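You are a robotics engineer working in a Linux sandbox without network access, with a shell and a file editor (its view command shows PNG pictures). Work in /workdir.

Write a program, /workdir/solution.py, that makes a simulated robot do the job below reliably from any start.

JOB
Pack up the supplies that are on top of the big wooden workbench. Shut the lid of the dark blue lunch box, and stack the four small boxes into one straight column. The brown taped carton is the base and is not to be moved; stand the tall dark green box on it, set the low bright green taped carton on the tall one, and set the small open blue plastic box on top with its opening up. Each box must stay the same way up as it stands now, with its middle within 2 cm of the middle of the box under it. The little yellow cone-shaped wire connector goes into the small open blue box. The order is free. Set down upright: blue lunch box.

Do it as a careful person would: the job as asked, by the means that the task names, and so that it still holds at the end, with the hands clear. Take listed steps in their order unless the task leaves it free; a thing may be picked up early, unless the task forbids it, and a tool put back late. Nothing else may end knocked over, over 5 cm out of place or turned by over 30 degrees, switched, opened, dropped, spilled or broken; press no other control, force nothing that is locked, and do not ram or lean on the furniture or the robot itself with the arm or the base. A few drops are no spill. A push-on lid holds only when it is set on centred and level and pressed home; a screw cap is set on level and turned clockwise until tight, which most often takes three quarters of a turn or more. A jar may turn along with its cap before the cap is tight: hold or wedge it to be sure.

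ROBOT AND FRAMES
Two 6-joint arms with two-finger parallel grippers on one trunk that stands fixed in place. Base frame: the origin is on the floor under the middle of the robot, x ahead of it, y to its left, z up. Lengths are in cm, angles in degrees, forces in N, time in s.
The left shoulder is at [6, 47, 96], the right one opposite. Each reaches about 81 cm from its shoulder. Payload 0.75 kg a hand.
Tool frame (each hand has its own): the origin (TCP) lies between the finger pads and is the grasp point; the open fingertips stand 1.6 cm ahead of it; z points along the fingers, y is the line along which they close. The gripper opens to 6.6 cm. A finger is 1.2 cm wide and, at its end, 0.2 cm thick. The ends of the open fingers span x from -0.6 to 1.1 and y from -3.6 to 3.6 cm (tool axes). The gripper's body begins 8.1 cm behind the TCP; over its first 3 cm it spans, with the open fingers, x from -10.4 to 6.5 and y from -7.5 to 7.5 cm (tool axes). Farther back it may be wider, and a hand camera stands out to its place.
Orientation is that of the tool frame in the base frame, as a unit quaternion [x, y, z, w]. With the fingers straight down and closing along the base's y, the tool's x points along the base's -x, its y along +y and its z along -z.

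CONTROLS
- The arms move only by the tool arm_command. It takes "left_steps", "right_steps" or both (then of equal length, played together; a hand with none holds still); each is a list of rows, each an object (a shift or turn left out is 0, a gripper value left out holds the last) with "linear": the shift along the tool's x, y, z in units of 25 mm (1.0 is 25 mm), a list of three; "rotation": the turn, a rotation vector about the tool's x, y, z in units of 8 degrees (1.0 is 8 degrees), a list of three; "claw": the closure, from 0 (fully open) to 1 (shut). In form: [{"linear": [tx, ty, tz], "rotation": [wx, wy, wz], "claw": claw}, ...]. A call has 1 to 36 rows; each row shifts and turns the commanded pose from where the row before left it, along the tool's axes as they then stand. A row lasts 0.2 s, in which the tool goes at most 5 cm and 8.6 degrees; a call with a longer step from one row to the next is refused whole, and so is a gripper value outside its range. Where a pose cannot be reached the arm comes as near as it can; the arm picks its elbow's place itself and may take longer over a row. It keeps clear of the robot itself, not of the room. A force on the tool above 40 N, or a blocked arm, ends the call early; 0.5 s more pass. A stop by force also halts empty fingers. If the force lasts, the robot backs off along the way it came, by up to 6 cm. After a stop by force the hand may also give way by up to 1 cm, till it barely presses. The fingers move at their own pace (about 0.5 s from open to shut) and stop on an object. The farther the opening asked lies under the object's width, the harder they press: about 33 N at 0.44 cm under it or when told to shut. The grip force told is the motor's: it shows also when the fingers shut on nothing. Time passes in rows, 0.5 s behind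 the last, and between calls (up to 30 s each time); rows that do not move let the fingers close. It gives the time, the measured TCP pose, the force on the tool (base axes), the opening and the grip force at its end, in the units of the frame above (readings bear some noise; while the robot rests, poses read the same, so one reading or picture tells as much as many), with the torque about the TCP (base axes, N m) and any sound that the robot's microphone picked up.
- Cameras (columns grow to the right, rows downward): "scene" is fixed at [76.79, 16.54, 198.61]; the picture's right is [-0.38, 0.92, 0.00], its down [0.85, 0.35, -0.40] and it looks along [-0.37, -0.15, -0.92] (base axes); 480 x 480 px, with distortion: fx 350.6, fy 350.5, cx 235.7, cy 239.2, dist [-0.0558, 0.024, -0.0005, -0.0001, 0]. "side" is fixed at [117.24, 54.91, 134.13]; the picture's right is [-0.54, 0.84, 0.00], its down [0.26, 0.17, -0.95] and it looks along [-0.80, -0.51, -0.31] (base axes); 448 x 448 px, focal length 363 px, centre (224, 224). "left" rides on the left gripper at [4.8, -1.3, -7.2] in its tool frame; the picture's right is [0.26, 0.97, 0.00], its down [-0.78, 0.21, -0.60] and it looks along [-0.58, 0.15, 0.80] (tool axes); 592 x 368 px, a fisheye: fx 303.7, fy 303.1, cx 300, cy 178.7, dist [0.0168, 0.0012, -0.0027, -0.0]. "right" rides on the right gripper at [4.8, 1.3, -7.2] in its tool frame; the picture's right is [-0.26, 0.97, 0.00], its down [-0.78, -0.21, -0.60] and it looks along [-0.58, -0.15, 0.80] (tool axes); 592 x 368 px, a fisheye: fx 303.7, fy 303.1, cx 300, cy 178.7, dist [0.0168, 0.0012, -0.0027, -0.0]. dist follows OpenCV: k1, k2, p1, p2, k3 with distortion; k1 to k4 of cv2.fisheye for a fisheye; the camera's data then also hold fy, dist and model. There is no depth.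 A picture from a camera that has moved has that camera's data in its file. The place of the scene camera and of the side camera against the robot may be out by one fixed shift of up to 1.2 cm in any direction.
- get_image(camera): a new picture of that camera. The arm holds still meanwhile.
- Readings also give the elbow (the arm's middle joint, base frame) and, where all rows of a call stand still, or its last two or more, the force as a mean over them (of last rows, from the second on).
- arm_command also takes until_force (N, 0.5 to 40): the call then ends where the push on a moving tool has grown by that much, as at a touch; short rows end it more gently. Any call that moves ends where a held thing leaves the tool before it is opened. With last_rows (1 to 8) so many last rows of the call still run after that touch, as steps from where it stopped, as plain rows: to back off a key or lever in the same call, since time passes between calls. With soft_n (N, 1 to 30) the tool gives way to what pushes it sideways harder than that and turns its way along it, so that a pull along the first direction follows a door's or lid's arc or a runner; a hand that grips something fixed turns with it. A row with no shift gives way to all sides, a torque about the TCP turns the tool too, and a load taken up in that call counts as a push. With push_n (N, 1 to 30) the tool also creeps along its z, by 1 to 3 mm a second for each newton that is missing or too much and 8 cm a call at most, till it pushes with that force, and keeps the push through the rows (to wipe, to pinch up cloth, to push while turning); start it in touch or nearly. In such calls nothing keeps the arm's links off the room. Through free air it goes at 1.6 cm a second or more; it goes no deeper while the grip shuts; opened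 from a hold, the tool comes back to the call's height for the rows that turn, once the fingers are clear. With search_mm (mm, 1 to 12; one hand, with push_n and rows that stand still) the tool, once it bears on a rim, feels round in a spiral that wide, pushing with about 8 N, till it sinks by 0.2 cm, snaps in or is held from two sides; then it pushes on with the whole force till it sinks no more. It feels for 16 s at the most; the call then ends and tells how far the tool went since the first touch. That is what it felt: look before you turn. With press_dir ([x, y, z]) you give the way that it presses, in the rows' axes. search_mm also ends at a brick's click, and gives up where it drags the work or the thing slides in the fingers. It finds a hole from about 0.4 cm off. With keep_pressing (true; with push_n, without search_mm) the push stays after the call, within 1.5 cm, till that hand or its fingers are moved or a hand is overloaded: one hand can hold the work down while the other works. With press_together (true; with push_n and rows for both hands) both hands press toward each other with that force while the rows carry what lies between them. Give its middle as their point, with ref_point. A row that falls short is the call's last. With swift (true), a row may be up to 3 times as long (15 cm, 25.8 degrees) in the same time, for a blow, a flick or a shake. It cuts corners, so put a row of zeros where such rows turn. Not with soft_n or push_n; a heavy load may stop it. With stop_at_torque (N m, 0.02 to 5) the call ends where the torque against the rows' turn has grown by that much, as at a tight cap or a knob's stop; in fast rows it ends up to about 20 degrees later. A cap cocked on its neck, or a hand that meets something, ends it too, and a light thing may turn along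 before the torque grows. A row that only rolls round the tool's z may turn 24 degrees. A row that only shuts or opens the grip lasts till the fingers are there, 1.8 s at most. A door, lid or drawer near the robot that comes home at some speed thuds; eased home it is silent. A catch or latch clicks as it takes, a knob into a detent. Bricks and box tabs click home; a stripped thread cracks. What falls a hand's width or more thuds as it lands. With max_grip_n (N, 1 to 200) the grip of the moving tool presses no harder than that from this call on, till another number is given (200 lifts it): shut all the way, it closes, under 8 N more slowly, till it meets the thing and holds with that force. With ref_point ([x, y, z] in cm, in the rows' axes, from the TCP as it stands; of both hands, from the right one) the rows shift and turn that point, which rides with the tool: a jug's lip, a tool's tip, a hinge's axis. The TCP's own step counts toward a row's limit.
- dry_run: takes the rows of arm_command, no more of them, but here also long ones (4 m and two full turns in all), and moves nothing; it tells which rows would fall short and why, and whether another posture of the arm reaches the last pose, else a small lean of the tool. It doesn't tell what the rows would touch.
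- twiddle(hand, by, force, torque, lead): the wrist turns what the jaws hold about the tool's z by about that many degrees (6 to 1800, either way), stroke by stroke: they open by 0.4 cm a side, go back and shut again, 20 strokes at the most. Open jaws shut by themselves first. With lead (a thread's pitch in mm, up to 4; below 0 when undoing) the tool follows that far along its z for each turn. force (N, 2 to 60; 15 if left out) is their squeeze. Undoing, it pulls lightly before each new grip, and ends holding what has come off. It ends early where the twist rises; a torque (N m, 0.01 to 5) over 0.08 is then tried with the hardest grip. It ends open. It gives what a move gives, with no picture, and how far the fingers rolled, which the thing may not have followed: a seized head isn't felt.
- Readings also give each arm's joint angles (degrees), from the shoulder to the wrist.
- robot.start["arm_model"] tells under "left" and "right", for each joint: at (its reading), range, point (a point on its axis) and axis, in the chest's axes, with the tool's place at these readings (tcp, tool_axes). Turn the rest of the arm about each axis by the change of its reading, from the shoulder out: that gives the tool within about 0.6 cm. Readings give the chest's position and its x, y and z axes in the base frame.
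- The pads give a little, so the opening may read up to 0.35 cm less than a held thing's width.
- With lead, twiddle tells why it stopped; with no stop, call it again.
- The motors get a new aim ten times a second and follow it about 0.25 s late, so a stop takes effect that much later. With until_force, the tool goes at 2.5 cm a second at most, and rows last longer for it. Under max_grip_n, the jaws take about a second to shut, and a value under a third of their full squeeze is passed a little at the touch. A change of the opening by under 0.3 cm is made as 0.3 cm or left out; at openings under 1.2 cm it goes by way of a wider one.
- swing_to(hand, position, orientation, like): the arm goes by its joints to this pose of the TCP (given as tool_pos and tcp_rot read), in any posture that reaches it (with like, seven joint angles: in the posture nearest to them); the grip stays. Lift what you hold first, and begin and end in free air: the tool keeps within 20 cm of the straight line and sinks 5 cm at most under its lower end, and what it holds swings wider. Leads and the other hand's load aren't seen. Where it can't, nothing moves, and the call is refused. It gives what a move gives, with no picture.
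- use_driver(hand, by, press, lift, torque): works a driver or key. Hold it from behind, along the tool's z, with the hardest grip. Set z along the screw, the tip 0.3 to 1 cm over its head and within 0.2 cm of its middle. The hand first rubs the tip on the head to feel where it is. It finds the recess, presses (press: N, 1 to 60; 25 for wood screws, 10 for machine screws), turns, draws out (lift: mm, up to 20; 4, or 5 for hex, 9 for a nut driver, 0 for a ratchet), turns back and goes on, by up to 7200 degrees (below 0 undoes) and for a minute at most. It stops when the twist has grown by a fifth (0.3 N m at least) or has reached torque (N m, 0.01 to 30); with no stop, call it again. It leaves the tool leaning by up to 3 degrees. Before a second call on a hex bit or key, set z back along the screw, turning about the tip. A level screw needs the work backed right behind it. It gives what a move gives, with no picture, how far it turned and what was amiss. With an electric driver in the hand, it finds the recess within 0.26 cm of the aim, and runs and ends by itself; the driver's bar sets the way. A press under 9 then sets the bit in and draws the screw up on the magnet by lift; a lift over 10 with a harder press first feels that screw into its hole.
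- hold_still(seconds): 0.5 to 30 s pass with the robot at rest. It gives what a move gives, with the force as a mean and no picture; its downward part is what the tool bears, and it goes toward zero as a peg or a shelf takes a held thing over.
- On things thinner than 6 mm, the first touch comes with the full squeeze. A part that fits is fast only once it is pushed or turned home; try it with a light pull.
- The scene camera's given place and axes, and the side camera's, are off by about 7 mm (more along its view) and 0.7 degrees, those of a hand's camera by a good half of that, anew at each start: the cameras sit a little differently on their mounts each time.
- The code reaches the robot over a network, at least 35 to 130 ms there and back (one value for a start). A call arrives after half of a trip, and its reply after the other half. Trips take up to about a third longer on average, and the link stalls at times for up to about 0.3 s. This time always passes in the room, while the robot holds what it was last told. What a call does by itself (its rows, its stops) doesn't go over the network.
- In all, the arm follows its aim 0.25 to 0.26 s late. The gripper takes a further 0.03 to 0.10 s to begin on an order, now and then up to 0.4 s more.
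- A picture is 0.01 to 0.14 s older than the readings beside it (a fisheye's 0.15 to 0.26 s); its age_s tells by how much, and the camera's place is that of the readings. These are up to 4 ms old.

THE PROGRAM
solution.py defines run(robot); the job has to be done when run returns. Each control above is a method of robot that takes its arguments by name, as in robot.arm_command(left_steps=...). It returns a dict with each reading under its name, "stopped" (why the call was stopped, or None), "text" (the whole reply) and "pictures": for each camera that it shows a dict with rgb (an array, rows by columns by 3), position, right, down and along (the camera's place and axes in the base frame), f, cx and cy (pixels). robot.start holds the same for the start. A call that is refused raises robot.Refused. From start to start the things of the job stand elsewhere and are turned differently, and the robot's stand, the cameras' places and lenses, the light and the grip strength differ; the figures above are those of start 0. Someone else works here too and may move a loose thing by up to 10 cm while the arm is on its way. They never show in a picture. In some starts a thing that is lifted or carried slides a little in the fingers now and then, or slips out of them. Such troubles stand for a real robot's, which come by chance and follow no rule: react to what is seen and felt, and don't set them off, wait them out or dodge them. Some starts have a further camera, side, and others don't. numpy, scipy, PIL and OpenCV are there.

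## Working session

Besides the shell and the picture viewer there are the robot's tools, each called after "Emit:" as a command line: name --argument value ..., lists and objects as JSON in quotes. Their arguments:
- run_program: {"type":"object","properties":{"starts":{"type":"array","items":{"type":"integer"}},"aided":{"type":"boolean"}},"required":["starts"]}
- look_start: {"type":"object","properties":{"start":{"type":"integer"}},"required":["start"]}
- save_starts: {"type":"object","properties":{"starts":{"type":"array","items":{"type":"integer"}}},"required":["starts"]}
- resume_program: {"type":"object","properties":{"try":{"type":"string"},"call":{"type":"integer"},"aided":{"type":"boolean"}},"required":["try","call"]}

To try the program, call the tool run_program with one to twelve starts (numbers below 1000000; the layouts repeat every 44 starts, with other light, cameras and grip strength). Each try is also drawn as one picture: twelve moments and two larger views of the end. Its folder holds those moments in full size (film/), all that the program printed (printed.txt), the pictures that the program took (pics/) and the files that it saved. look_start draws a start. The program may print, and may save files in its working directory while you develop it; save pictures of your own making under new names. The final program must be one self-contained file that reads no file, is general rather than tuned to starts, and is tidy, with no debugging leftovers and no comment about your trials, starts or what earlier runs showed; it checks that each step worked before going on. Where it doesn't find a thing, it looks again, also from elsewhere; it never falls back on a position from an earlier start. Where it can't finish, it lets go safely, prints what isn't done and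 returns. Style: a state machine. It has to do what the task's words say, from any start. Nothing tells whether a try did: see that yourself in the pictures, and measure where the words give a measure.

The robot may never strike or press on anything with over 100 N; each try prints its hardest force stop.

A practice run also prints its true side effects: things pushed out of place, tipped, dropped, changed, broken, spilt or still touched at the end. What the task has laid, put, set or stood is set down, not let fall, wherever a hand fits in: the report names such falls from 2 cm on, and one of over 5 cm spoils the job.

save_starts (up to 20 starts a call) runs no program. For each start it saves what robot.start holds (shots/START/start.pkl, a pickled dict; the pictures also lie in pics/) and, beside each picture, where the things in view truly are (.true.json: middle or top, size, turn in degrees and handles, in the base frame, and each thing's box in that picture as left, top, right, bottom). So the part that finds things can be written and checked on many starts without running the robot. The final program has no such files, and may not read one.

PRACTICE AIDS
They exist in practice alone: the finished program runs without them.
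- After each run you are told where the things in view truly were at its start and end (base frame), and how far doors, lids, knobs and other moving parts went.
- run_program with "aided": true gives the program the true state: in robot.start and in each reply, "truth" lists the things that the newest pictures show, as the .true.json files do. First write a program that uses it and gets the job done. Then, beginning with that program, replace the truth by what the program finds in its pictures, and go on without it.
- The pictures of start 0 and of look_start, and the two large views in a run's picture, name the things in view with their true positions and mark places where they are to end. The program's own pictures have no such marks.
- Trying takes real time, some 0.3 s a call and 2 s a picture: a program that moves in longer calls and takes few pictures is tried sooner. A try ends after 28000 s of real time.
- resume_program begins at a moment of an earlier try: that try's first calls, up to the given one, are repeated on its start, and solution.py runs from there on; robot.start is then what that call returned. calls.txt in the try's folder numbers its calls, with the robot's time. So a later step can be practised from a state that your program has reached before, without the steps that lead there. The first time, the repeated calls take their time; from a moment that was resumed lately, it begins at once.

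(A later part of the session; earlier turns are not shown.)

```bash
cd /workdir/dev; cat parts/60_plan.py parts/65_route.py
```

```text
# ---------------------------------------------------------------------------------- planning

def gaps(balls, blocks):
    """The least distance of each set of balls from the blocks."""
    gap = np.full(balls.shape[:-2], 50.0)
    for pose, size in blocks:
        out = np.abs((balls[..., :3] - pose[:3, 3]) @ pose[:3, :3]) - size / 2
        distances = norm(np.maximum(out, 0)) + np.minimum(out.max(-1), 0) - balls[..., 3]
        gap = np.minimum(gap, distances.min(-1))
    return gap


def heights(balls):
    return (balls[..., 2] - balls[..., 3]).min(-1) - BENCH


def strain(joints):
    """The cost of postures that are stretched, folded or near the wrist's dead point."""
    elbow, wrist = joints[..., 2], np.abs(joints[..., 4])
    cost = (4 * ramp(elbow, 60, 28) ** 2 + 3 * ramp(elbow, 135, 165) ** 2
            + 0.5 * ramp(wrist, 14, 4) + 0.5 * ramp(wrist, 70, 120))
    return np.where(allowed(joints), cost, np.inf)


def posture_costs(arm, poses, blocks, opening=WIDE_OPEN, room=2.5, least=0.25):
    """The cost of putting the tool at each of these poses: `room` around it is ample."""
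    joints = arm.joints_at(poses)
    costs = strain(joints)
    reached = np.isfinite(costs)
    balls = arm.balls_at(joints[reached], opening)
    gap = np.minimum(gaps(balls, blocks), heights(balls) + np.minimum(1.5 * heights(balls), 1.2))
    costs[reached] += np.where(gap > least, 4 * ramp(gap, room, least) ** 2, np.inf)
    return costs


def pitched(yaw, pitch):
    """The tool's axes when it points along yaw, dipped by pitch, with its camera underneath."""
    return turn(2, yaw) @ turn(1, 90 + np.asarray(pitch))


def backed(poses, distance):
    return poses @ pose_of(-np.multiply.outer(distance, Z))


@dataclass
class Grasps:
    """Ways to grip a thing: the tool's poses in the thing's frame, how far back along its fingers
    the hand is clear of the thing, and their costs."""
    poses: np.ndarray
    gates: np.ndarray
    costs: np.ndarray
    opening: float

    def __getitem__(self, index):
        return Grasps(self.poses[index], self.gates[index], self.costs[index], self.opening)

    def access(self, arm, places, blocks):
        """Per place of the thing and per grasp, the cost of going in, lifting and backing out."""
        tools = places[..., None, :, :] @ self.poses
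        costs = np.array([posture_costs(arm, poses, blocks, self.opening) for poses in
                          (tools, shifted(tools, 2 * Z), backed(tools, self.gates / 2),
                           backed(tools, self.gates + 1))])
        return costs.max(0) + 0.3 * costs.mean(0)


def box_grasps(box, off_centre_cost):
    """Grips across the box's width near its top, from its near end or from above."""
    length, _, height = box.size
    depths = (2.5, 4) if height > 10 else (1.5, 2.8) if height > 5 else (1.1, 1.7)
    pitch, back, depth = grid(np.r_[12:40:4, 40:91:10], np.linspace(-1, 1, 7) * (length / 2 - 0.9), depths).T
    poses = pose_of(np.c_[-back, 0 * back, height / 2 - depth], pitched(0, pitch))
    slope = np.radians(pitch)
    gates = 1.8 + np.minimum((length / 2 - back + 1.8) / (np.cos(slope) + 1e-6), (depth + 1.8) / np.sin(slope))
    costs = off_centre_cost * (back / 3) ** 2 + 0.2 * (depth == depths[0]) + 0.5 * (back < 0)
    body = carry_balls(poses, hand_balls(WIDE_OPEN)[24:])
    clear = ((back >= 0) | (pitch >= 50)) & (gaps(body, [(np.eye(4), box.size)]) > 1)
    clear &= heights(body) + BENCH + height / 2 > 0.15
    return Grasps(poses, gates, costs, WIDE_OPEN)[clear]


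def connector_grasps():
    """Grips from any side, with the fingertips just above the bench."""
    yaw, pitch = grid(np.arange(0, 360, 15), np.arange(40, 91, 10)).T
    poses = pose_of(axes=pitched(yaw, pitch))
    poses = shifted(poses, -poses[:, :3, :3] @ (FINGERTIP - 0.7 * Z) - 0.1 * Z)
    costs = 0.6 * np.sin(np.radians(yaw)) ** 2 + 0.01 * np.abs(pitch - 70)
    return Grasps(poses, np.full(len(yaw), 5.0), costs, 4.0)


def drop_poses(box, away):
    """Tool poses, in the open box's frame, with the fingertips in it; and their costs.

    The hand leans from the heading `away` in that frame, or from the nearer end of the box.
    """
    end = away - wrap(away, 180)
    way, tilt, roll, along, depth = grid(np.linspace(end, away, 3), np.arange(0, 46, 7.5), [-90, 0, 90],
                                         np.arange(-1, 3.1, 1), np.arange(2.5, 5.6, 0.5)).T
    axes = pitched(way, 90 - tilt) @ turn(2, roll + way - end)
    tips = np.outer(along, turn(2, end) @ X) + np.outer(box.size[2] / 2 - depth, Z)
    poses = pose_of(tips - axes @ FINGERTIP, axes)
    fingers = hand_balls(RELEASE_OPENING)[:24, :3].reshape(6, 4, 3)
    points = carry(poses, np.linspace(fingers[0], fingers[-1], 26).reshape(-1, 3))
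    room = np.maximum((box.size[:2] / 2 - 0.27 - np.abs(points[..., :2])).min(-1),
                      points[..., 2] - box.size[2] / 2).min(-1)
    costs = 1.5 * ramp(room, 0.9, 0.3) + 3 * np.maximum(4.8 - depth, 0)
    return Grasps(poses, depth + 1.8, costs, RELEASE_OPENING)[room > 0.3]


def lid_arc(world, arm):
    """The poses in which the shut fingers push the lid over from behind, and their cost."""
    box = world.lunch_box
    angles = np.r_[105, np.arange(105, 19, -5), 5]
    tips = carry(box.pose @ lid_pose(angles), np.array([[3.2, 0, LID_THICKNESS]]))[:, 0]
    tips[0] -= 3.5 * box.pose[:3, 0]
    tips[-2, :2] = tips[-1, :2]
    facing = heading(box.pose[:3, 0])
    radial = wrap(heading(box.middle - arm.shoulder) - facing)
    yaw, first, last = grid([0, np.clip(radial, -20, 20)], [25, 35, 45], [55, 65, 75]).T[..., None]
    axes = pitched(facing + yaw, last + (first - last) * ramp(angles, 20, 105))
    poses = pose_of(tips - axes @ FINGERTIP, axes)
    costs = posture_costs(arm, poses, world.obstacles(box), 0).max(-1)
    costs += (np.abs(first - 35) + np.abs(last - 75))[:, 0] / 50
    return poses[costs.argmin()], costs.min()


@dataclass
class Transfer:
    """One arm takes a thing from where it stands, with one grasp, to the column or the bench."""
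    cost: float
    arm: Arm
    thing: Thing
    start: np.ndarray
    grasp: Grasps
    place: np.ndarray = None
    support: Thing = None


def cheapest(options):
    return min(options, key=lambda option: option.cost)


class Planner:
    """Chooses the next transfer. A layout maps things to poses, which may be still to come."""

    DETOUR = 2.5
    USUAL_FETCH = 4.5
    HOPELESS = 20.0

    def __init__(self, world):
        self.world = world
        self.fixed = world.obstacles(*world.boxes, world.connector)
        self.layout = {thing: thing.pose for thing in world.standing() if thing is not world.lunch_box}
        self.pending = world.boxes[len(world.column):]
        self.grasps = {box: box_grasps(box, 0.4 if box is world.open_box else 1.2) for box in self.pending}

    def blocks(self, layout, *without):
        return self.fixed + [(pose, thing.size) for thing, pose in layout.items() if thing not in without]

    def ahead(self, layout, box):
        """The layout when it is this box's turn to go on to the column."""
        layout = dict(layout)
        for earlier in self.pending[:self.pending.index(box)]:
            support = self.world.under(earlier)
            layout[earlier] = shifted(layout[support], Z * (support.size[2] + earlier.size[2]) / 2)
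        return layout

    def take(self, arm, box, layout):
        """The box's pose with either end towards the hand, and the cost of each grasp on each."""
        ends = layout[box] @ pose_of(axes=turn(2, [0, 180]))
        return ends, self.grasps[box].access(arm, ends, self.blocks(layout, box)) + self.grasps[box].costs

    def put(self, arm, box):
        """The box's poses on the column in every heading, and the cost of each grasp at each."""
        layout, support = self.ahead(self.layout, box), self.world.under(box)
        yaws = np.arange(0, 360, 7.5)
        places = shifted(layout[support] @ pose_of(axes=turn(2, yaws)), Z * (support.size[2] + box.size[2]) / 2)
        costs = self.grasps[box].access(arm, places, self.blocks(layout, box))
        return places, costs + 0.5 * np.abs(np.sin(np.radians(yaws)))[:, None]

    def stack(self, arm, box):
        (ends, take), (places, put) = self.take(arm, box, self.layout), self.put(arm, box)
        costs = take.min(0) + put.min(0)
        best = costs.argmin()
        return Transfer(costs[best], arm, box, ends[take[:, best].argmin()], self.grasps[box][best],
                        places[put[:, best].argmin()], self.world.under(box))

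    def drop(self, arm, layout):
        """How the arm best reaches into the open box, and the cost."""
        box = self.world.open_box
        drops = drop_poses(box, heading(layout[box][:3, 3] - arm.shoulder) - heading(layout[box][:3, 0]))
        costs = drops.costs + 0.5 * drops.access(arm, layout[box], self.blocks(layout, box, self.world.connector))
        return drops[costs.argmin()], costs.min()

    def fetch(self, layout):
        connector, grasps, options = self.world.connector, connector_grasps(), []
        for arm in self.world.arms:
            costs = grasps.access(arm, layout[connector], self.blocks(layout, connector)) + grasps.costs
            if np.isfinite(costs.min()):
                costs += self.drop(arm, layout)[1]
            options.append(Transfer(costs.min(), arm, connector, layout[connector], grasps[costs.argmin()]))
        return cheapest(options)

    def fetches(self, layout):
        """The connector's transfer before each of the boxes that are still to be stacked."""
        return [self.fetch(self.ahead(layout, box)) for box in self.pending]

    def hindrances(self, layout):
        """How hard each thing will be to get at when its turn comes."""
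        costs = {box: min(self.take(arm, box, self.ahead(layout, box))[1].min() for arm in self.world.arms)
                 for box in self.pending}
        if self.world.connector in layout:
            costs[self.world.connector] = max(cheapest(self.fetches(layout)).cost - self.USUAL_FETCH, 0)
        return {thing: min(cost, self.HOPELESS) for thing, cost in costs.items()}

    def free_spots(self, box):
        """Poses on the bench among the things of the job, in every heading, and their costs."""
        front = self.world.front
        x, y, yaw = grid(np.arange(front + 3, CLUTTER_X - 8, 2.5), np.arange(-45, 46, 3.0),
                         np.arange(0, 360, 15.0)).T
        spots = pose_of(np.c_[x, y, np.full_like(x, BENCH + box.size[2] / 2)], turn(2, yaw)).reshape(-1, 24, 4, 4)
        foot = carry_balls(spots, box.balls()[box.balls()[:, 2] < 0.01 - box.size[2] / 2] + [0, 0, 1, 0])
        gap = gaps(foot, self.blocks(self.layout, box))
        return spots, np.where((foot[..., 0].min(-1) > front) & (gap > 2), 2 * ramp(gap, 5, 2), np.inf)

    def by_spot(self, arm, box, spots, blocks, costs):
        """For each spot, the best of the grasps with these costs elsewhere, and its whole cost."""
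        chosen = np.argsort(costs)[:24]
        chosen = chosen[costs[chosen] <= costs.min() + 2]
        table = np.full(spots.shape[:2] + (len(chosen),), np.inf)
        if np.isfinite(costs.min()):
            facing = np.abs(wrap(heading(spots[..., :3, 0]) - heading(spots[..., :3, 3] - arm.shoulder))) < 110
            table[facing] = self.grasps[box][chosen].access(arm, spots[facing], blocks) + costs[chosen]
        return chosen[table.argmin(-1)], table.min(-1)

    def set_aside(self, box, limit=np.inf):
        """The best transfer of a box to a spot on the bench from which it can go on, or None.

        Its cost takes in the way on to the column and what the other things are hindered by then.
        """
        spots, costs = self.free_spots(box)
        spots[np.isinf(costs)] = np.nan
        later = self.blocks(self.ahead(self.layout, box), box)
        onward = np.min([self.by_spot(arm, box, spots, later, self.put(arm, box)[1].min(0)
                                      + self.grasps[box].costs)[1] for arm in self.world.arms], axis=0)
        costs += np.minimum(onward, np.roll(onward, 12, 1)) + self.DETOUR
        transfer = None
        for arm in self.world.arms:
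            ends, take = self.take(arm, box, self.layout)
            grasps, totals = self.by_spot(arm, box, spots, self.blocks(self.layout, box), take.min(0))
            totals += costs
            for _ in range(10):
                best = np.unravel_index(totals.argmin(), totals.shape)
                if totals[best] >= limit:
                    break
                hindrances = self.hindrances({**self.layout, box: spots[best]})
                cost = totals[best] + sum(hindrances.values()) - hindrances[box]
                if cost < limit:
                    limit, end = cost, ends[take[:, grasps[best]].argmin()]
                    transfer = Transfer(cost, arm, box, end, self.grasps[box][grasps[best]], spots[best])
                totals[norm(spots[..., :2, 3] - spots[best][:2, 3]) < 7] = np.inf
        return transfer

    def next_transfer(self):
        """The connector or the next box, unless it pays to move some box on the bench first."""
        arms, first = self.world.arms, self.pending[0]
        fetches = self.fetches(self.layout) if self.world.connector in self.layout else []
        fetch_now = fetches and fetches[0].cost < cheapest(fetches).cost + 0.5
        if fetch_now and fetches[0].cost < self.USUAL_FETCH + self.DETOUR:
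            return fetches[0]
        direct = cheapest(self.stack(arm, first) for arm in arms)
        hindrances = self.hindrances(self.layout)
        transfer, gain = fetches[0] if fetch_now else direct, 0
        for box in self.pending:
            least = min((self.put(arm, box)[1] + self.grasps[box].costs).min() for arm in arms)
            own = min(direct.cost, 2 * self.HOPELESS) if box is first else least + hindrances[box]
            cost = own + sum(hindrances.values()) - hindrances[box]
            detour = self.set_aside(box, cost - gain) if cost - gain > least + self.DETOUR else None
            if detour:
                transfer, gain = detour, cost - detour.cost
        if np.isinf(transfer.cost):
            raise Trouble(f"no arm can take the {first.name} to the column")
        return transfer


def levelled(arm, path):
    """The path with its wrist joints bent so that the load stays upright between the ends."""
    def tilts(joints):
        return (arm.pose_at(joints) @ arm.grip)[..., :2, 2]

    wanted = np.linspace(tilts(path[0]), tilts(path[-1]), len(path))
    path = path.copy()
    for _ in range(4):
        misses = wanted - tilts(path)
        slopes = (tilts(path[:, None] + 0.01 * np.eye(6)[3:]) - tilts(path)[:, None]) / 0.01
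        square = np.swapaxes(slopes, 1, 2) @ slopes + 2e-5 * np.eye(2)
        path[:, 3:] += np.clip((slopes @ np.linalg.solve(square, misses[..., None]))[..., 0], -15, 15)
    upright = norm(wanted - tilts(path)).max() < 0.15 and np.abs(np.diff(path, axis=0)).max() < 9
    return path if upright else None


class Router:
    """Finds a path of joints for one arm, clear of the things, the bench and the other arm."""

    def __init__(self, world, arm, room):
        self.arm, self.room = arm, room
        self.blocks = world.obstacles() + world.other(arm).blocks()
        self.load = None if arm.load is None else carry_balls(arm.grip, arm.load.balls())
        self.upright = arm.load in world.boxes

    def clearances(self, joints):
        balls = self.arm.balls_at(joints)
        if self.load is not None:
            balls = np.concatenate([balls, carry_balls(self.arm.pose_at(joints), self.load)], -2)
        return np.minimum(gaps(balls, self.blocks), heights(balls))

    def through(self, *stops):
        """The path through these joints, or None if it comes too near something."""
        path = [stops[0][None]]
        for start, end in zip(stops[:-1], stops[1:]):
            path.append(np.linspace(start, end, int(np.abs(end - start).max() / 2) + 2)[1:])
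        path = np.concatenate(path)
        path = levelled(self.arm, path) if self.upright else path
        if path is None or not allowed(path[len(path) // 8 + 1:]).all():
            return None
        gone = np.r_[0, np.cumsum(norm(np.diff(self.arm.pose_at(path)[:, :3, 3], axis=0)))]
        clearances = self.clearances(path)
        needed = np.minimum(clearances[0] + 0.12 * gone, clearances[-1] + 0.12 * (gone[-1] - gone)) - 0.3
        return path if (clearances > np.minimum(needed, self.room)).all() else None

    def stops_near(self, joints):
        """Postures a little above and behind one, the nearest first."""
        pose = self.arm.pose_at(joints)
        inward = (self.arm.shoulder - pose[:3, 3]) * [1, 1, 0]
        moves = [up * Z + back * way for up in (0, 5, 11, 19, 28) for back in (0, 6, 14, 24)
                 for way in (-pose[:3, 2], inward / norm(inward)) if up or back]
        stops = nearest_wrist(self.arm.joints_at(shifted(pose, np.array(sorted(moves, key=norm)))), joints)
        stops = stops[allowed(stops) & (stops[:, 2] > min(joints[2], 42))]
        return [stop for stop in stops if self.clearances(stop) > self.room]

    def route(self, goal):
        start = self.arm.joints
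        path = self.through(start, goal)
        if path is not None:
            return path
        firsts = [stop for stop in self.stops_near(start) if self.through(start, stop) is not None]
        lasts = [stop for stop in self.stops_near(goal) if self.through(stop, goal) is not None]
        ways = [[stop] for stop in firsts + lasts] + list(itertools.product(firsts, lasts))
        ways.sort(key=lambda way: norm(np.diff([start, *way, goal], axis=0)[:, :3]).sum())
        ways = ways[:60] + ways[60::max(len(ways) // 120, 1)]
        if not self.upright:
            ways += [[first, self.arm.home, last] for first in firsts[::4] for last in lasts[::4]]
        for way in ways:
            path = self.through(start, *way, goal)
            if path is not None:
                return path
        return None


def nearest_wrist(joints, like):
    """Of the wrist's two postures, the one nearer to `like` that leaves room to move."""
    other = flipped(joints)
    nearer = (norm(other - like) < norm(joints - like)) & (np.abs(other[..., [3, 5]]).max(-1) < 130)
    return np.where((nearer & allowed(other))[..., None], other, joints)


def viewpoints(world, arm, sights, distance, elevation, room, facing=None):
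    """Poses from which the hand's camera sees the things at the given poses, the best first.

    `distance`, `elevation` and the heading `facing` are what is liked, not what must be.
    """
    points = np.concatenate([thing.corners(pose) * 0.8 + pose[:3, 3] * 0.2 for thing, pose in sights])
    target = (points.min(0) + points.max(0)) / 2
    radial = heading(target - arm.shoulder)
    yaw, slope, far, above = grid(radial + np.arange(-48, 49, 12), np.arange(-5, 76, 8),
                                  distance * np.array([0.8, 1, 1.2, 1.5, 1.9]), [0, 8, 18]).T
    spread = np.degrees(np.arctan(np.ptp(points[:, 2]) * 0.62 / far))
    angle = np.radians(np.maximum(spread + 9, 15) + above)
    axes = pitched(yaw, slope + np.degrees(angle))
    ray = np.c_[-np.sin(angle), -0.13 * np.sign(arm.mount[1, 3]) * np.sin(angle), np.cos(angle)]
    poses = pose_of(target - (axes @ (arm.mount[:3, 3] + ray * far[:, None])[..., None])[..., 0], axes)
    other = world.other(arm)
    costs = posture_costs(arm, poses, world.obstacles() + other.blocks() + [
        (pose, thing.size) for thing, pose in sights], room=room * 1.5, least=room)
    costs += 3 * np.abs(np.log(far / distance)) + np.abs(slope - elevation) / 25 + above / 40
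    costs += np.abs(wrap(yaw - (radial if facing is None else facing))) / 60
    best = np.argsort(costs)[:150]
    best = best[np.isfinite(costs[best])]
    blocks, balls = world.blocks(*[thing for thing, _ in sights]), other.balls_at(other.joints)
    hidden = [hidden_behind((poses[index] @ arm.mount)[:3, 3], points, blocks, balls).mean() for index in best]
    return poses[best[np.argsort(costs[best] + 6 * np.array(hidden))]]
```

```bash
cd /workdir/dev; cat parts/70_skills.py parts/80_job.py; cat dbg.py dbg_run.py
```

```text
# ------------------------------------------------------------------------------------ skills

class Skills:
    """The single acts that the job is made of. Each checks itself and raises Trouble if it fails."""

    def __init__(self, world, eyes):
        self.world, self.eyes = world, eyes

    def travel(self, arm, goals, room=3.5):
        """Go to the first of these postures that a clear path leads to."""
        for _ in range(3):
            routers = [Router(self.world, arm, room * share) for share in (1, 0.5)]
            paths = (router.route(goal) for router in routers for goal in goals if allowed(goal))
            path = next((path for path in paths if path is not None), None)
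            if path is None:
                break
            with contextlib.suppress(Stopped):
                return arm.follow(path, 3.0 if arm.load else 4.0)
        raise Trouble(f"no clear way for the {arm.side} arm")

    def go(self, arm, poses, room=3.5):
        joints = arm.joints_at(np.reshape(poses, (-1, 4, 4)))
        self.travel(arm, [*nearest_wrist(joints, arm.joints), *joints[:1]], room)

    def park(self, arm):
        if np.abs(arm.joints - arm.home).max() > 3:
            self.travel(arm, [arm.home])
        if not arm.aim_known:
            arm.swing(arm.home)

    def look_at(self, arm, thing, poses, room):
        """Sight a thing from the best of these viewpoints, and from elsewhere if that fails."""
        for _ in range(2):
            self.go(arm, poses[:4], room + 0.5)
            if self.eyes.sight(arm, thing):
                return
            poses = poses[norm(poses[:, :3, 3] - arm.pose[:3, 3]) > 6]
        raise Trouble(f"the {thing.name} is not where it was")

    def inspect(self, arm, thing, distance=24, elevation=35, room=3.0, facing=None):
        self.look_at(arm, thing, viewpoints(self.world, arm, [(thing, thing.pose)], distance, elevation, room,
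                                            facing), room)

    def shut_lid(self):
        """Push the lid over, then press on it harder and harder until its catch clicks."""
        world, box = self.world, self.world.lunch_box
        arm = min(world.arms, key=lambda arm: lid_arc(world, arm)[1])
        poses, cost = lid_arc(world, arm)
        if np.isinf(cost):
            raise Trouble("no arm can reach the lid")
        poses = poses if world.lid_angle else poses[[-2, -2, -1]]
        before, clicks = box.middle, arm.clicks
        arm.set_opening(0, max_grip_n=10)
        self.go(arm, poses[0])
        if self.eyes.survey(self.eyes.picture("scene"), [box]) or norm(box.middle - before) > 1.5:
            raise Trouble("the lunch box is not where it was")
        arm.follow(arm.line(poses[1:-1]), 1.2, touching=True)
        world.set_lid(0)
        arm.touch_down(shifted(poses[-1], Z), 3.5)
        with contextlib.suppress(Stopped):
            for force in range(4, 27, 3):
                if arm.clicks == clicks:
                    arm.press(force)
        arm.slide(poses[-2], within=1.5)
        world.latched = arm.clicks > clicks
        if not world.latched:
            raise Trouble("the lid's catch did not click")

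    def enter(self, arm, thing, grasp, tolerance):
        """Line the fingers up with a thing by the hand's camera, then go in along them."""
        self.go(arm, backed(thing.pose @ grasp.poses, grasp.gates + 1.2))
        for attempt in range(7):
            if not self.eyes.sight(arm, thing):
                raise Trouble(f"the {thing.name} does not show in front of the fingers")
            gate = backed(thing.pose @ grasp.poses, grasp.gates)
            off = np.abs(inverse(gate) @ arm.pose)[:2, 3]
            if attempt and (off < np.array(tolerance) + 0.02 * attempt).all():
                return arm.slide(thing.pose @ grasp.poses)
            arm.slide(gate, within=min(tolerance))
        raise Trouble(f"the fingers do not line up with the {thing.name}")

    def pick(self, transfer):
        arm, thing, grasp = transfer.arm, transfer.thing, transfer.grasp
        thing.pose = transfer.start
        arm.set_opening(WIDE_OPEN)
        self.inspect(arm, thing, facing=heading((thing.pose @ grasp.poses)[:3, 2]))
        arm.set_opening(grasp.opening)
        self.enter(arm, thing, grasp, (0.35, 0.2 if thing is self.world.connector else 0.1))
        arm.set_opening(0, max_grip_n=thing.squeeze)
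        if not thing.fills(arm.opening):
            self.let_go(arm, grasp)
            raise Trouble(f"the fingers missed the {thing.name}")
        place = (inverse(thing.pose) @ arm.pose)[:3, 3]
        if thing is not self.world.connector:
            place[1] = 0
        arm.load, arm.grip = thing, inverse(pose_of(place, grasp.poses[:3, :3]))
        arm.slide(shifted(arm.pose, 2.5 * Z), pace=0.8, within=1)

    def let_go(self, arm, grasp):
        if arm.load:
            arm.load.pose = arm.pose @ arm.grip
        arm.load = None
        arm.set_opening(grasp.opening)
        arm.slide(backed(arm.pose, grasp.gates + 1), within=1.5)

    def stow(self, arm):
        """Take the connector in the hand down into the open box."""
        world, planner = self.world, Planner(self.world)
        drop, cost = planner.drop(arm, planner.layout)
        if np.isinf(cost):
            raise Trouble("the open box is out of reach")
        self.inspect(arm, world.open_box, elevation=50)
        self.enter(arm, world.open_box, drop, (0.2, 0.3))
        world.stowed = True
        self.let_go(arm, drop)

    def watch(self, watcher, arm, height=None):
        """Measure with the other hand's camera where the load is, and correct what is believed.

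        One picture tells little about distance, unless the load is known to stand at a height.
        """
        view, believed = self.eyes.hand_view(watcher), arm.pose @ arm.grip
        if height is None:
            seen = self.eyes.measure(view, arm.load, believed, [0.8, 0.8, 0.8, 3, 3, 3], [1.5, 1.5, 1.5, 12, 12, 12])
        else:
            seen = self.eyes.measure(view, arm.load, shifted(believed, (height - believed[2, 3]) * Z),
                                     [0.7, 0.7, 0.03, 1.5, 1.5, 3])
        if seen is None:
            raise Trouble(f"the {arm.load.name} does not show in the hand")
        ray = believed[:3, 3] - view.pose[:3, 3]
        along = np.outer(ray, ray) / (ray @ ray)
        miss = between(believed, seen)
        if height is None and norm(miss[:3]) < 2.2 and norm(miss[3:]) < 8:
            miss = np.r_[miss[:3] - 0.65 * along @ miss[:3], 0.35 * miss[3:] + 0.65 * along @ miss[3:]]
        arm.error[6:] += miss[:3]
        arm.grip = inverse(arm.pose) @ twist(miss, believed[:3, 3]) @ believed

    def hover(self, watcher, arm, place):
        """Bring the load level over its place."""
        for attempt in range(5):
            arm.slide(shifted(place, 1.6 * Z) @ inverse(arm.grip), pace=0.8, within=0.25)
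            self.watch(watcher, arm)
            load = arm.pose @ arm.grip
            if norm(load[:2, 3] - place[:2, 3]) < 0.4 + 0.1 * attempt and lean(load) < 2.5 + 0.5 * attempt:
                return
        raise Trouble(f"the {arm.load.name} does not come over its place")

    def place(self, transfer):
        """Set a box down while the other hand's camera watches it."""
        world, arm, box, place = self.world, transfer.arm, transfer.thing, transfer.place
        watcher, reference = world.other(arm), transfer.support or world.column[-1]
        inward = (arm.shoulder - place[:3, 3]) * [1, 1, 0]
        self.go(arm, shifted(place, 4 * Z + 4 * inward / norm(inward)) @ inverse(arm.grip))
        watcher.set_opening(WIDE_OPEN)
        sights = [(box, place), (reference, reference.pose), (box, arm.pose @ arm.grip)]
        self.look_at(watcher, reference, viewpoints(world, watcher, sights, 28, 35, 4), 3)
        self.watch(watcher, arm)
        for tolerance in (0.7, 0.9, np.inf):
            self.hover(watcher, arm, place)
            arm.touch_down(place @ inverse(arm.grip))
            self.watch(watcher, arm, place[2, 3])
            if not transfer.support or norm((arm.pose @ arm.grip - place)[:2, 3]) < tolerance:
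                break
            arm.slide(shifted(arm.pose, 1.5 * Z), pace=0.8, within=1)
        self.let_go(arm, transfer.grasp)
        box.pose = pose_of(np.r_[box.middle[:2], place[2, 3]], turn(2, heading(box.pose[:3, 0])))
        seen = self.eyes.measure(self.eyes.hand_view(watcher), box, box.pose, [0.6, 0.6, 0, 0, 0, 4])
        if seen is None:
            raise Trouble(f"the {box.name} does not stand where it was set")
        box.pose = seen


# --------------------------------------------------------------------------------------- job

class State(Enum):
    START = auto()
    SURVEY = auto()
    ALIGN = auto()
    PLAN = auto()
    LID = auto()
    PICK = auto()
    STOW = auto()
    PLACE = auto()
    CHECK = auto()
    RECOVER = auto()
    DONE = auto()


class Job:
    """The state machine: each state has a method of its name that returns the next state."""

    def __init__(self, robot):
        self.world = World(robot)
        self.eyes = Eyes(robot, self.world)
        self.skills = Skills(self.world, self.eyes)
        self.transfer = None
        self.aligned = False
        self.troubles = 0

    def run(self):
        state = State.START
        while state is not State.DONE and self.troubles < 3:
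            try:
                state = getattr(self, state.name.lower())()
            except Trouble as trouble:
                print(f"{state.name}: {trouble}")
                self.troubles += 1
                state = State.RECOVER

    def start(self):
        for arm in self.world.arms:
            arm.swing(arm.home)
        return State.SURVEY

    def survey(self):
        for arm in sorted(self.world.arms, key=lambda arm: -arm.pose[0, 3]):
            self.skills.park(arm)
        missing = self.eyes.survey(self.eyes.picture("scene"), self.world.standing())
        if missing:
            raise Trouble(f"the {missing[0].name} is not to be found")
        return State.PLAN if self.aligned else State.ALIGN

    def align(self):
        """A first look by each hand from well away ties its camera to the scene camera."""
        for arm in self.world.arms:
            box = min(self.world.boxes[1:], key=lambda box: norm(box.middle - arm.shoulder))
            arm.set_opening(WIDE_OPEN)
            self.skills.inspect(arm, box, distance=36, elevation=45, room=7)
            self.skills.park(arm)
        self.aligned = True
        return State.PLAN

    def plan(self):
        if not self.world.latched:
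            return State.LID
        if self.world.column == self.world.boxes:
            return State.CHECK
        self.transfer = Planner(self.world).next_transfer()
        return State.PICK

    def lid(self):
        self.skills.shut_lid()
        return State.SURVEY

    def pick(self):
        self.skills.pick(self.transfer)
        return State.STOW if self.transfer.thing is self.world.connector else State.PLACE

    def stow(self):
        self.skills.stow(self.transfer.arm)
        return State.SURVEY

    def place(self):
        self.skills.place(self.transfer)
        return State.SURVEY

    def check(self):
        return State.DONE

    def recover(self):
        return State.DONE if any(arm.load for arm in self.world.arms) else State.SURVEY


def run(robot):
    Job(robot).run()


# ---- debug tail
import pickle, time, traceback
np.set_printoptions(linewidth=200, suppress=True, precision=2)
NAMES = {'brown carton': 'box of cabinet screws', 'tall dark green box': 'screw box', 'bright green carton': 'box of brads',
         'open blue box': 'wall box', 'wire connector': 'wire connector', 'lunch box': 'lunch box'}
LOG = open('log.txt', 'w')
def log(*a): print(*a, file=LOG, flush=True)
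class Proxy:
    def __init__(s, robot): s.r = robot; s.start = robot.start; s.Refused = robot.Refused; s.n = 0; s.calls = [('start', {}, robot.start)]; s.truth = {}; s.seen(robot.start); s.pic = 0
    def seen(s, o):
        for t in o.get('truth', []) or []:
            if t['centre'][0] < 78 or t['name'] != 'wire connector': s.truth[t['name']] = t
    def __getattr__(s, n):
        def f(**k):
            o = getattr(s.r, n)(**k); s.n += 1; s.seen(o)
            if n != 'get_image':
                h = k.get('hand') or ('left' if 'left_steps' in k else 'right')
                extra = [l for l in o['text'].split('\n') if not l.startswith(('stops so far', 'stopped in', 'left_', 'right_', 'chest', 'time_s', 'left joints', 'right joints', 'truth'))]
                log('  #%d t%.0f %s %s' % (s.n, o['time_s'], h[0], len(k.get(h + '_steps', [])) or n), np.array(o[h + '_tool_pos']), 'q', np.delete(o[h + '_joint angles'], 2).round().astype(int),
                    'F', np.round(o[h + '_ft_force']).astype(int), 'w', o[h + '_gripper_width'], o[h + '_finger_force'], {a: b for a, b in k.items() if n == 'arm_command' and 'steps' not in a} or '', o['stopped'] or '', str(extra)[:300] if extra else '')
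            else: s.pic += 1; log('  #%d pic %s' % (s.n, k['camera']))
            return o
        return f
FITS = []
def drawfit(im, f, col=(255, 0, 255)):
    rel = f.relative(f.state); eye = inverse(rel)[:3, 3]
    for e in f.shape.edges:
        m, h = e.middle, e.half
        if max((eye - m) @ a for a in e.faces) > 0:
            uv = f.view.pixels(carry(rel, m + np.linspace(-1, 1, 9)[:, None] * h))
            if np.abs(uv).max() < 3000: cv2.polylines(im, [(uv * 8).astype(np.int32)], False, col, 1, cv2.LINE_AA, 3)
def instrument(P):
    import copy
    def wrapm(cls, name, after=None, before=None):
        old = getattr(cls, name)
        def new(self, *a, **k):
            if before: before(self, *a, **k)
            r = old(self, *a, **k)
            if after: after(self, r, *a, **k)
            return r
        setattr(cls, name, new)
    def init_after(f, r, *a, **k): f.made = (P.n, f.view.pose.copy(), f.view.open.copy() if f.view.fisheye else None)
    wrapm(Fit, '__init__', init_after)
    def polish_after(f, r, *a, **k):
        if not f.view.fisheye or len(f.shape.edges) == 6 and f.outline <= .9: return
        im = getattr(f.view, 'im', None)
        if im is None: im = f.view.im = (f.view.rgb * (0.7 + 0.3 * f.view.open[..., None])).astype(np.uint8); f.view.k = 0
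        drawfit(im, f, (255, 0, 255) if sound(f) else (255, 0, 0)); f.view.k += 1
        txt = '#%d f%.2f s%.2f o%.2f x%.1f' % (P.n, f.fill, f.shown, f.outline, norm(f.state))
        cv2.putText(im, txt, (3, 368 - 16 * f.view.k + 10), 0, 0.5, (0, 0, 0), 3); cv2.putText(im, txt, (3, 368 - 16 * f.view.k + 10), 0, 0.5, (255, 255, 0), 1)
        cv2.imwrite('fit%03d.jpg' % P.n, im[..., ::-1])
        log('    fit', f.shape.size, txt, 'pose', f.pose[:3, 3], 'yaw%.1f lean%.1f' % (heading(f.pose[:3, 0]), lean(f.pose)), 'cam', (f.state @ f.doubt.T)[6:])
        if DUMP: pickle.dump(dict(rgb=f.view.rgb.astype(np.uint8), view={k: getattr(f.view, k) for k in ('focal', 'centre', 'fisheye', 'distortion')}, pose=f.made[1], open=f.made[2] > .5, size=f.shape.size, guess=f.guess, doubt=f.doubt, pivot=f.pivot, blocks=f.blocks, balls=f.balls, state=f.state), open('fit%03d_%d.pkl' % (P.n, f.view.k), 'wb'))
    wrapm(Fit, 'polish', lambda f, r, *a: len(f.shape.edges) == 6 and polish_after(f, r)); wrapm(Fit, 'solve', lambda f, r: polish_after(r, r))
    def follow_after(arm, r, path, *a, **k): log('    follow miss', between(arm.pose_at(path[-1]), arm.pose), 'dq', arm.joints - path[-1], 'moved', (path[-1] - path[0]).round(1))
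    wrapm(Arm, 'follow', follow_after)
    def tr(name):
        t = P.truth.get(NAMES[name]); return '' if not t else 'truth %s yaw %s tilt %s' % (t['centre'], t.get('yaw'), t.get('tilt'))
    def survey_after(e, r, *a, **k):
        for t in a[1]: log('    survey', t.name, None if t.pose is None else (t.middle, round(float(heading(t.pose[:3, 0])))), tr(t.name))
        log('    missing', [t.name for t in r])
    wrapm(Eyes, 'survey', survey_after)
    wrapm(Eyes, 'sight', lambda e, r, arm, thing, *a, **k: log('    sight', arm.side, thing.name, 'OK' if r else 'FAIL', 'err', arm.error, 'rel', (inverse(thing.pose) @ arm.pose)[:3, 3], tr(thing.name)))
    def tdesc(s, t): log('==', t.arm.side, t.thing.name, 'pitch %.0f' % np.degrees(np.arcsin(-t.grasp.poses[2, 2])), t.grasp.poses[:3, 3], 'gate %.1f' % t.grasp.gates, None if t.place is None else (t.place[:3, 3], round(float(heading(t.place[:3, 0])))), t.support and t.support.name)
    wrapm(Skills, 'pick', before=tdesc); wrapm(Skills, 'place', before=lambda s, t: log('== place'))
    W = {}
    def relerr(sk, arm, pose):
        ref = sk.world.column[-1]; a, b = P.truth.get(NAMES[arm.load.name]), P.truth.get(NAMES[ref.name])
        return None if not a or not b else (pose[:3, 3] - ref.middle) - (np.array(a['centre']) - b['centre'])
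    def w_before(s, w, arm, *a): W['prior'] = arm.pose @ arm.grip
    def w_after(s, r, w, arm, *a):
        now = arm.pose @ arm.grip; ray = now[:3, 3] - (w.pose @ w.mount)[:3, 3]; e = [relerr(s, arm, p) for p in (W['prior'], W['seen'], now)]; h = ray * [1, 1, 0] / norm(ray[:2]); B = np.array([h, np.cross(Z, h), Z])
        log('    watch%s' % ('DOWN' if a else ''), 'load', now[:3, 3], 'lean %.1f' % lean(now), 'd%.0f el%.0f' % (norm(ray), -np.degrees(np.arcsin(ray[2] / norm(ray)))), *([] if e[0] is None else ['ERR prior', B @ e[0], 'seen', B @ e[1], 'fused', B @ e[2]]), tr(arm.load.name))
    wrapm(Eyes, 'measure', lambda e, r, *a: W.update(seen=r)); wrapm(Skills, 'watch', w_after, w_before)
    for st in State:
        if hasattr(Job, st.name.lower()): wrapm(Job, st.name.lower(), before=lambda j, n=st.name: log('=====', n, 'cpu %.0f' % time.process_time()))
    oldinit = Trouble.__init__
    def ti(s, *a): oldinit(s, *a); log('!!!!', *a)
    Trouble.__init__ = ti
    return wrapm
DUMP = True
def run(robot):
    P = Proxy(robot); instrument(P)
    try: Job(P).run()
    except Exception: log(traceback.format_exc()); print(traceback.format_exc()[-700:])
```

```bash
cd /workdir; sed -n 268,282p dev/parts/30_view.py; tail -60 runs/015_start0/log.txt | cut -c1-260
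```

```text
    def solve(self):
        """The best of a few searches."""
        fits = []
        for reach in (8, 14, 11, 18):
            fit = copy.copy(self).search()
            fits.append(fit.polish((reach, reach, 8, 6, 4, 3, 2, 2)))
            if fit.outline > 0.85 and fit.fill > 0.6:
                break
        return max(fits, key=lambda fit: fit.outline * (1 + fit.fill))


    survey bright green carton (array([45.42,  3.31, 92.  ]), -91) truth [46.0, 2.3, 92.0] yaw -91.0 tilt 0
    survey open blue box (array([59.96, 44.79, 93.5 ]), -1) truth [60.7, 43.8, 93.5] yaw 0.0 tilt 0
    missing []
===== PLAN cpu 29
===== PICK cpu 29
== right bright green carton pitch 28 [-3.6  0.   0.9] gate 4.9 (array([ 64.82,  -6.26, 113.  ]), 38) tall dark green box
  #123 t319 r 2 [ 31.2  -51.45 121.97] q [-10 -25  85   0 100   0] F [10 -3 10] w 6.61 0.0   
  #124 t324 r 23 [ 45.09  -8.74 103.73] q [ 33  22  72  36  67 -67] F [-16 -12  -3] w 6.61 0.0   
    follow miss [-0.15 -0.11 -0.13 -0.43  0.32  0.08] dq [ 0.04 -0.08  0.18 -0.28  0.35  0.23] moved [ 42.8  47.6 -13.3  36.6 -33.4 -67.3]
  #125 pic right
    fit [9. 5. 4.] #125 f0.72 s1.00 o0.95 x2.0 pose [45.44  3.32 92.  ] yaw89.5 lean0.0 cam [-0.73  0.13  0.71  0.76  1.41  0.13]
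    sight right bright green carton OK err [ 0.18 -0.12 -0.49  0.22 -0.5   3.43 -0.66  0.74 -0.35] rel [-11.03   0.79  11.89] truth [46.0, 2.3, 92.0] yaw -91.0 tilt 0
  #126 t326 r 2 [ 45.11  -8.72 103.75] q [ 33  22  72  36  67 -67] F [-14 -10  -3] w 6.61 0.1   
  #127 t329 r 15 [45.55 -6.77 95.27] q [  30   29   91   75   53 -108] F [2 2 6] w 6.61 0.1   
    follow miss [-0.23 -0.17 -0.4  -0.37  0.51  0.16] dq [-0.05  0.02  0.58 -0.15  0.16 -0.02] moved [ -3.2   6.   18.2  38.6 -14.3 -41.5]
  #128 pic right
    fit [9. 5. 4.] #128 f0.99 s1.00 o0.87 x0.5 pose [45.44  3.32 92.  ] yaw89.7 lean0.0 cam [-0.04 -0.09 -0.2  -0.2   0.13 -0.27]
    sight right bright green carton OK err [ 0.18 -0.07 -0.37  0.17 -0.76  3.57 -0.74  0.7  -0.39] rel [-9.21  0.31  3.14] truth [46.0, 2.3, 92.0] yaw -91.0 tilt 0
  #129 t331 r 5 [45.91 -5.44 95.32] q [  31   30   88   75   52 -108] F [-13 -10   2] w 6.61 0.1   
    follow miss [ 0.04  0.01  0.02 -0.25  0.25 -0.34] dq [ 0.07 -0.07 -0.08 -0.36 -0.26  0.76] moved [ 1.1  1.6 -2.5  0.4 -0.6  0.3]
  #130 pic right
    fit [9. 5. 4.] #130 f0.99 s1.00 o0.88 x0.1 pose [45.44  3.32 92.  ] yaw89.8 lean0.0 cam [-0.    0.01 -0.02 -0.04  0.02 -0.06]
    sight right bright green carton OK err [ 0.18 -0.06 -0.35  0.15 -0.82  3.6  -0.76  0.71 -0.39] rel [-7.87 -0.03  3.18] truth [46.0, 2.3, 92.0] yaw -91.0 tilt 0
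  #131 t334 r 8 [46.01 -1.23 93.07] q [  35   36   82   76   49 -107] F [-14 -12   2] w 6.61 0.2   
    follow miss [ 0.09 -0.04  0.04  0.19  0.25  0.07] dq [-0.18  0.17 -0.28  0.04  0.4   0.16] moved [ 4.2  6.3 -6.2  1.5 -3.2  0.5]
  #132 t336 r 2 [46.12 -1.14 93.1 ] q [  35   37   82   76   48 -107] F [-6 -5  4] w 4.91 17.7 {'max_grip_n': 20}  
  #133 t339 r 11 [46.   -1.12 95.56] q [  35   34   80   73   49 -103] F [ 12   6 -10] w 4.88 18.9   
    follow miss [-0.13  0.02 -0.01 -0.35 -0.49  0.44] dq [ 0.12 -0.1  -0.02 -0.56  0.03 -0.13] moved [-0.  -2.2 -1.2 -2.8  0.8  4.3]
===== PLACE cpu 30
== place
  #134 t347 r 36 [ 56.34  -8.88 117.37] q [ 31  23  55  27  46 -34] F [ -8  -6 -11] w 4.88 19.1   
  #135 t352 r 21 [ 59.51 -11.43 117.09] q [ 32  24  54   8  42 -12] F [-10  -6  -5] w 4.88 19.1   
    follow miss [ 0.04  0.23 -0.67 -0.51  0.72  0.4 ] dq [ 0.07  0.62 -0.22  0.33  0.52 -0.4 ] moved [ -3.1 -10.9 -25.9 -65.9  -7.6  91. ]
  #136 t353 l 2 [ 30.78  51.43 122.76] q [-10 -26  84   0 100   0] F [2 0 2] w 6.61 0.1   
  #137 t357 l 20 [ 47.61   3.94 112.22] q [47 19 66 -6 48  4] F [-12  16  -7] w 6.61 0.1   
    follow miss [-0.24  0.11 -0.15 -0.1   0.44  0.22] dq [-0.07 -0.45  0.85 -0.08 -0.15 -0.44] moved [-57.5  44.9 -19.4   5.9 -51.9  -4.2]
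  #138 pic left
    fit [ 8.5  6.  15. ] #138 f0.97 s1.00 o0.76 x1.4 pose [ 64.84  -6.27 103.5 ] yaw52.3 lean0.0 cam [-0.44  0.14  0.4  -0.31 -0.11 -0.23]
    sight left tall dark green box OK err [ 0.39 -0.02 -0.34 -2.9   2.54 -0.21  1.52  1.38  0.02] rel [-0.67 20.12  8.33] truth [64.7, -6.7, 103.5] yaw 53.0 tilt 0
  #139 pic left
    fit [9. 5. 4.] #139 f0.81 s0.92 o1.00 x2.9 pose [ 62.15  -8.78 114.12] yaw37.7 lean1.6 cam [0. 0. 0. 0. 0. 0.]
    watch load [ 62.15  -8.78 114.12] lean 1.6 d29 el-2 ERR prior [-0.75  0.09  2.28] seen [0.02 0.14 0.12] fused [0.02 0.14 0.12] truth [61.9, -9.3, 114.0] yaw -142.0 tilt 1
  #140 t367 r 36 [ 59.75 -11.07 117.92] q [ 32  25  51   7  44 -12] F [-17 -11 -15] w 4.88 19.3   
  #141 t374 r 36 [ 60.34 -10.5  117.31] q [ 32  27  48   7  44 -11] F [6 2 4] w 4.88 19.3   
  #142 t382 r 36 [ 60.67 -10.06 118.06] q [ 32  29  45   7  45 -11] F [-15 -11 -14] w 4.88 19.1   
  #143 t390 r 36 [ 61.1   -9.69 117.94] q [ 33  31  42   7  46 -10] F [-11  -7 -11] w 4.88 19.4   
  #144 t398 r 36 [ 61.5   -9.17 118.25] q [ 33  33  39   7  47 -10] F [-14 -10 -14] w 4.88 19.2   
  #145 t404 r 31 [ 61.99  -8.76 117.3 ] q [ 33  35  37   7  48 -10] F [-18 -12 -11] w 4.88 19.0   
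    follow miss [-0.22  0.17 -0.19 -0.15  0.49  0.23] dq [ 0.19 -0.07  0.21  0.1   0.36  0.07] moved [  0.6  10.6 -17.5  -0.9   5.1   2.4]
  #146 t408 r 13 [ 62.12  -8.91 117.67] q [33 35 36  6 48 -9] F [1 0 4] w 4.88 18.7   
    follow miss [-0.09  0.02  0.18  0.07 -0.12 -0.15] dq [ 0.12 -0.19  0.05 -0.33 -0.03  0.34] moved [-0.2  0.5 -1.2 -0.2  0.6  0.1]
  #147 pic left
    fit [9. 5. 4.] #147 f0.82 s0.69 o0.86 x0.6 pose [ 64.58  -5.98 115.05] yaw37.0 lean0.5 cam [0. 0. 0. 0. 0. 0.]
    watch load [ 64.72  -6.08 115.06] lean 0.1 d29 el-3 ERR prior [ 0.07  0.07 -0.  ] seen [-0.22  0.2   0.25] fused [-0.04  0.2   0.26] truth [64.5, -6.7, 114.8] yaw -142.0 tilt 1
  #148 t414 r 36 [ 62.18  -8.91 117.3 ] q [ 33  35  37   7  47 -10] F [-15  -9 -10] w 4.88 19.0  stopped in row 26 (right hand): the force on the tool passed its limit at 40 N (the readings are from after the stop); the commanded pose is now the measured one 
!!!! the right arm was stopped in row 26 (right hand): the force on the tool passed its limit at 40 N (the readings are from after the stop); the commanded pose is now the measured one
  #149 pic left
    fit [9. 5. 4.] #149 f0.63 s0.89 o0.14 x1.6 pose [ 63.75  -5.68 113.  ] yaw38.2 lean0.5 cam [0. 0. 0. 0. 0. 0.]
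!!!! the bright green carton does not show in the hand
===== RECOVER cpu 33
```

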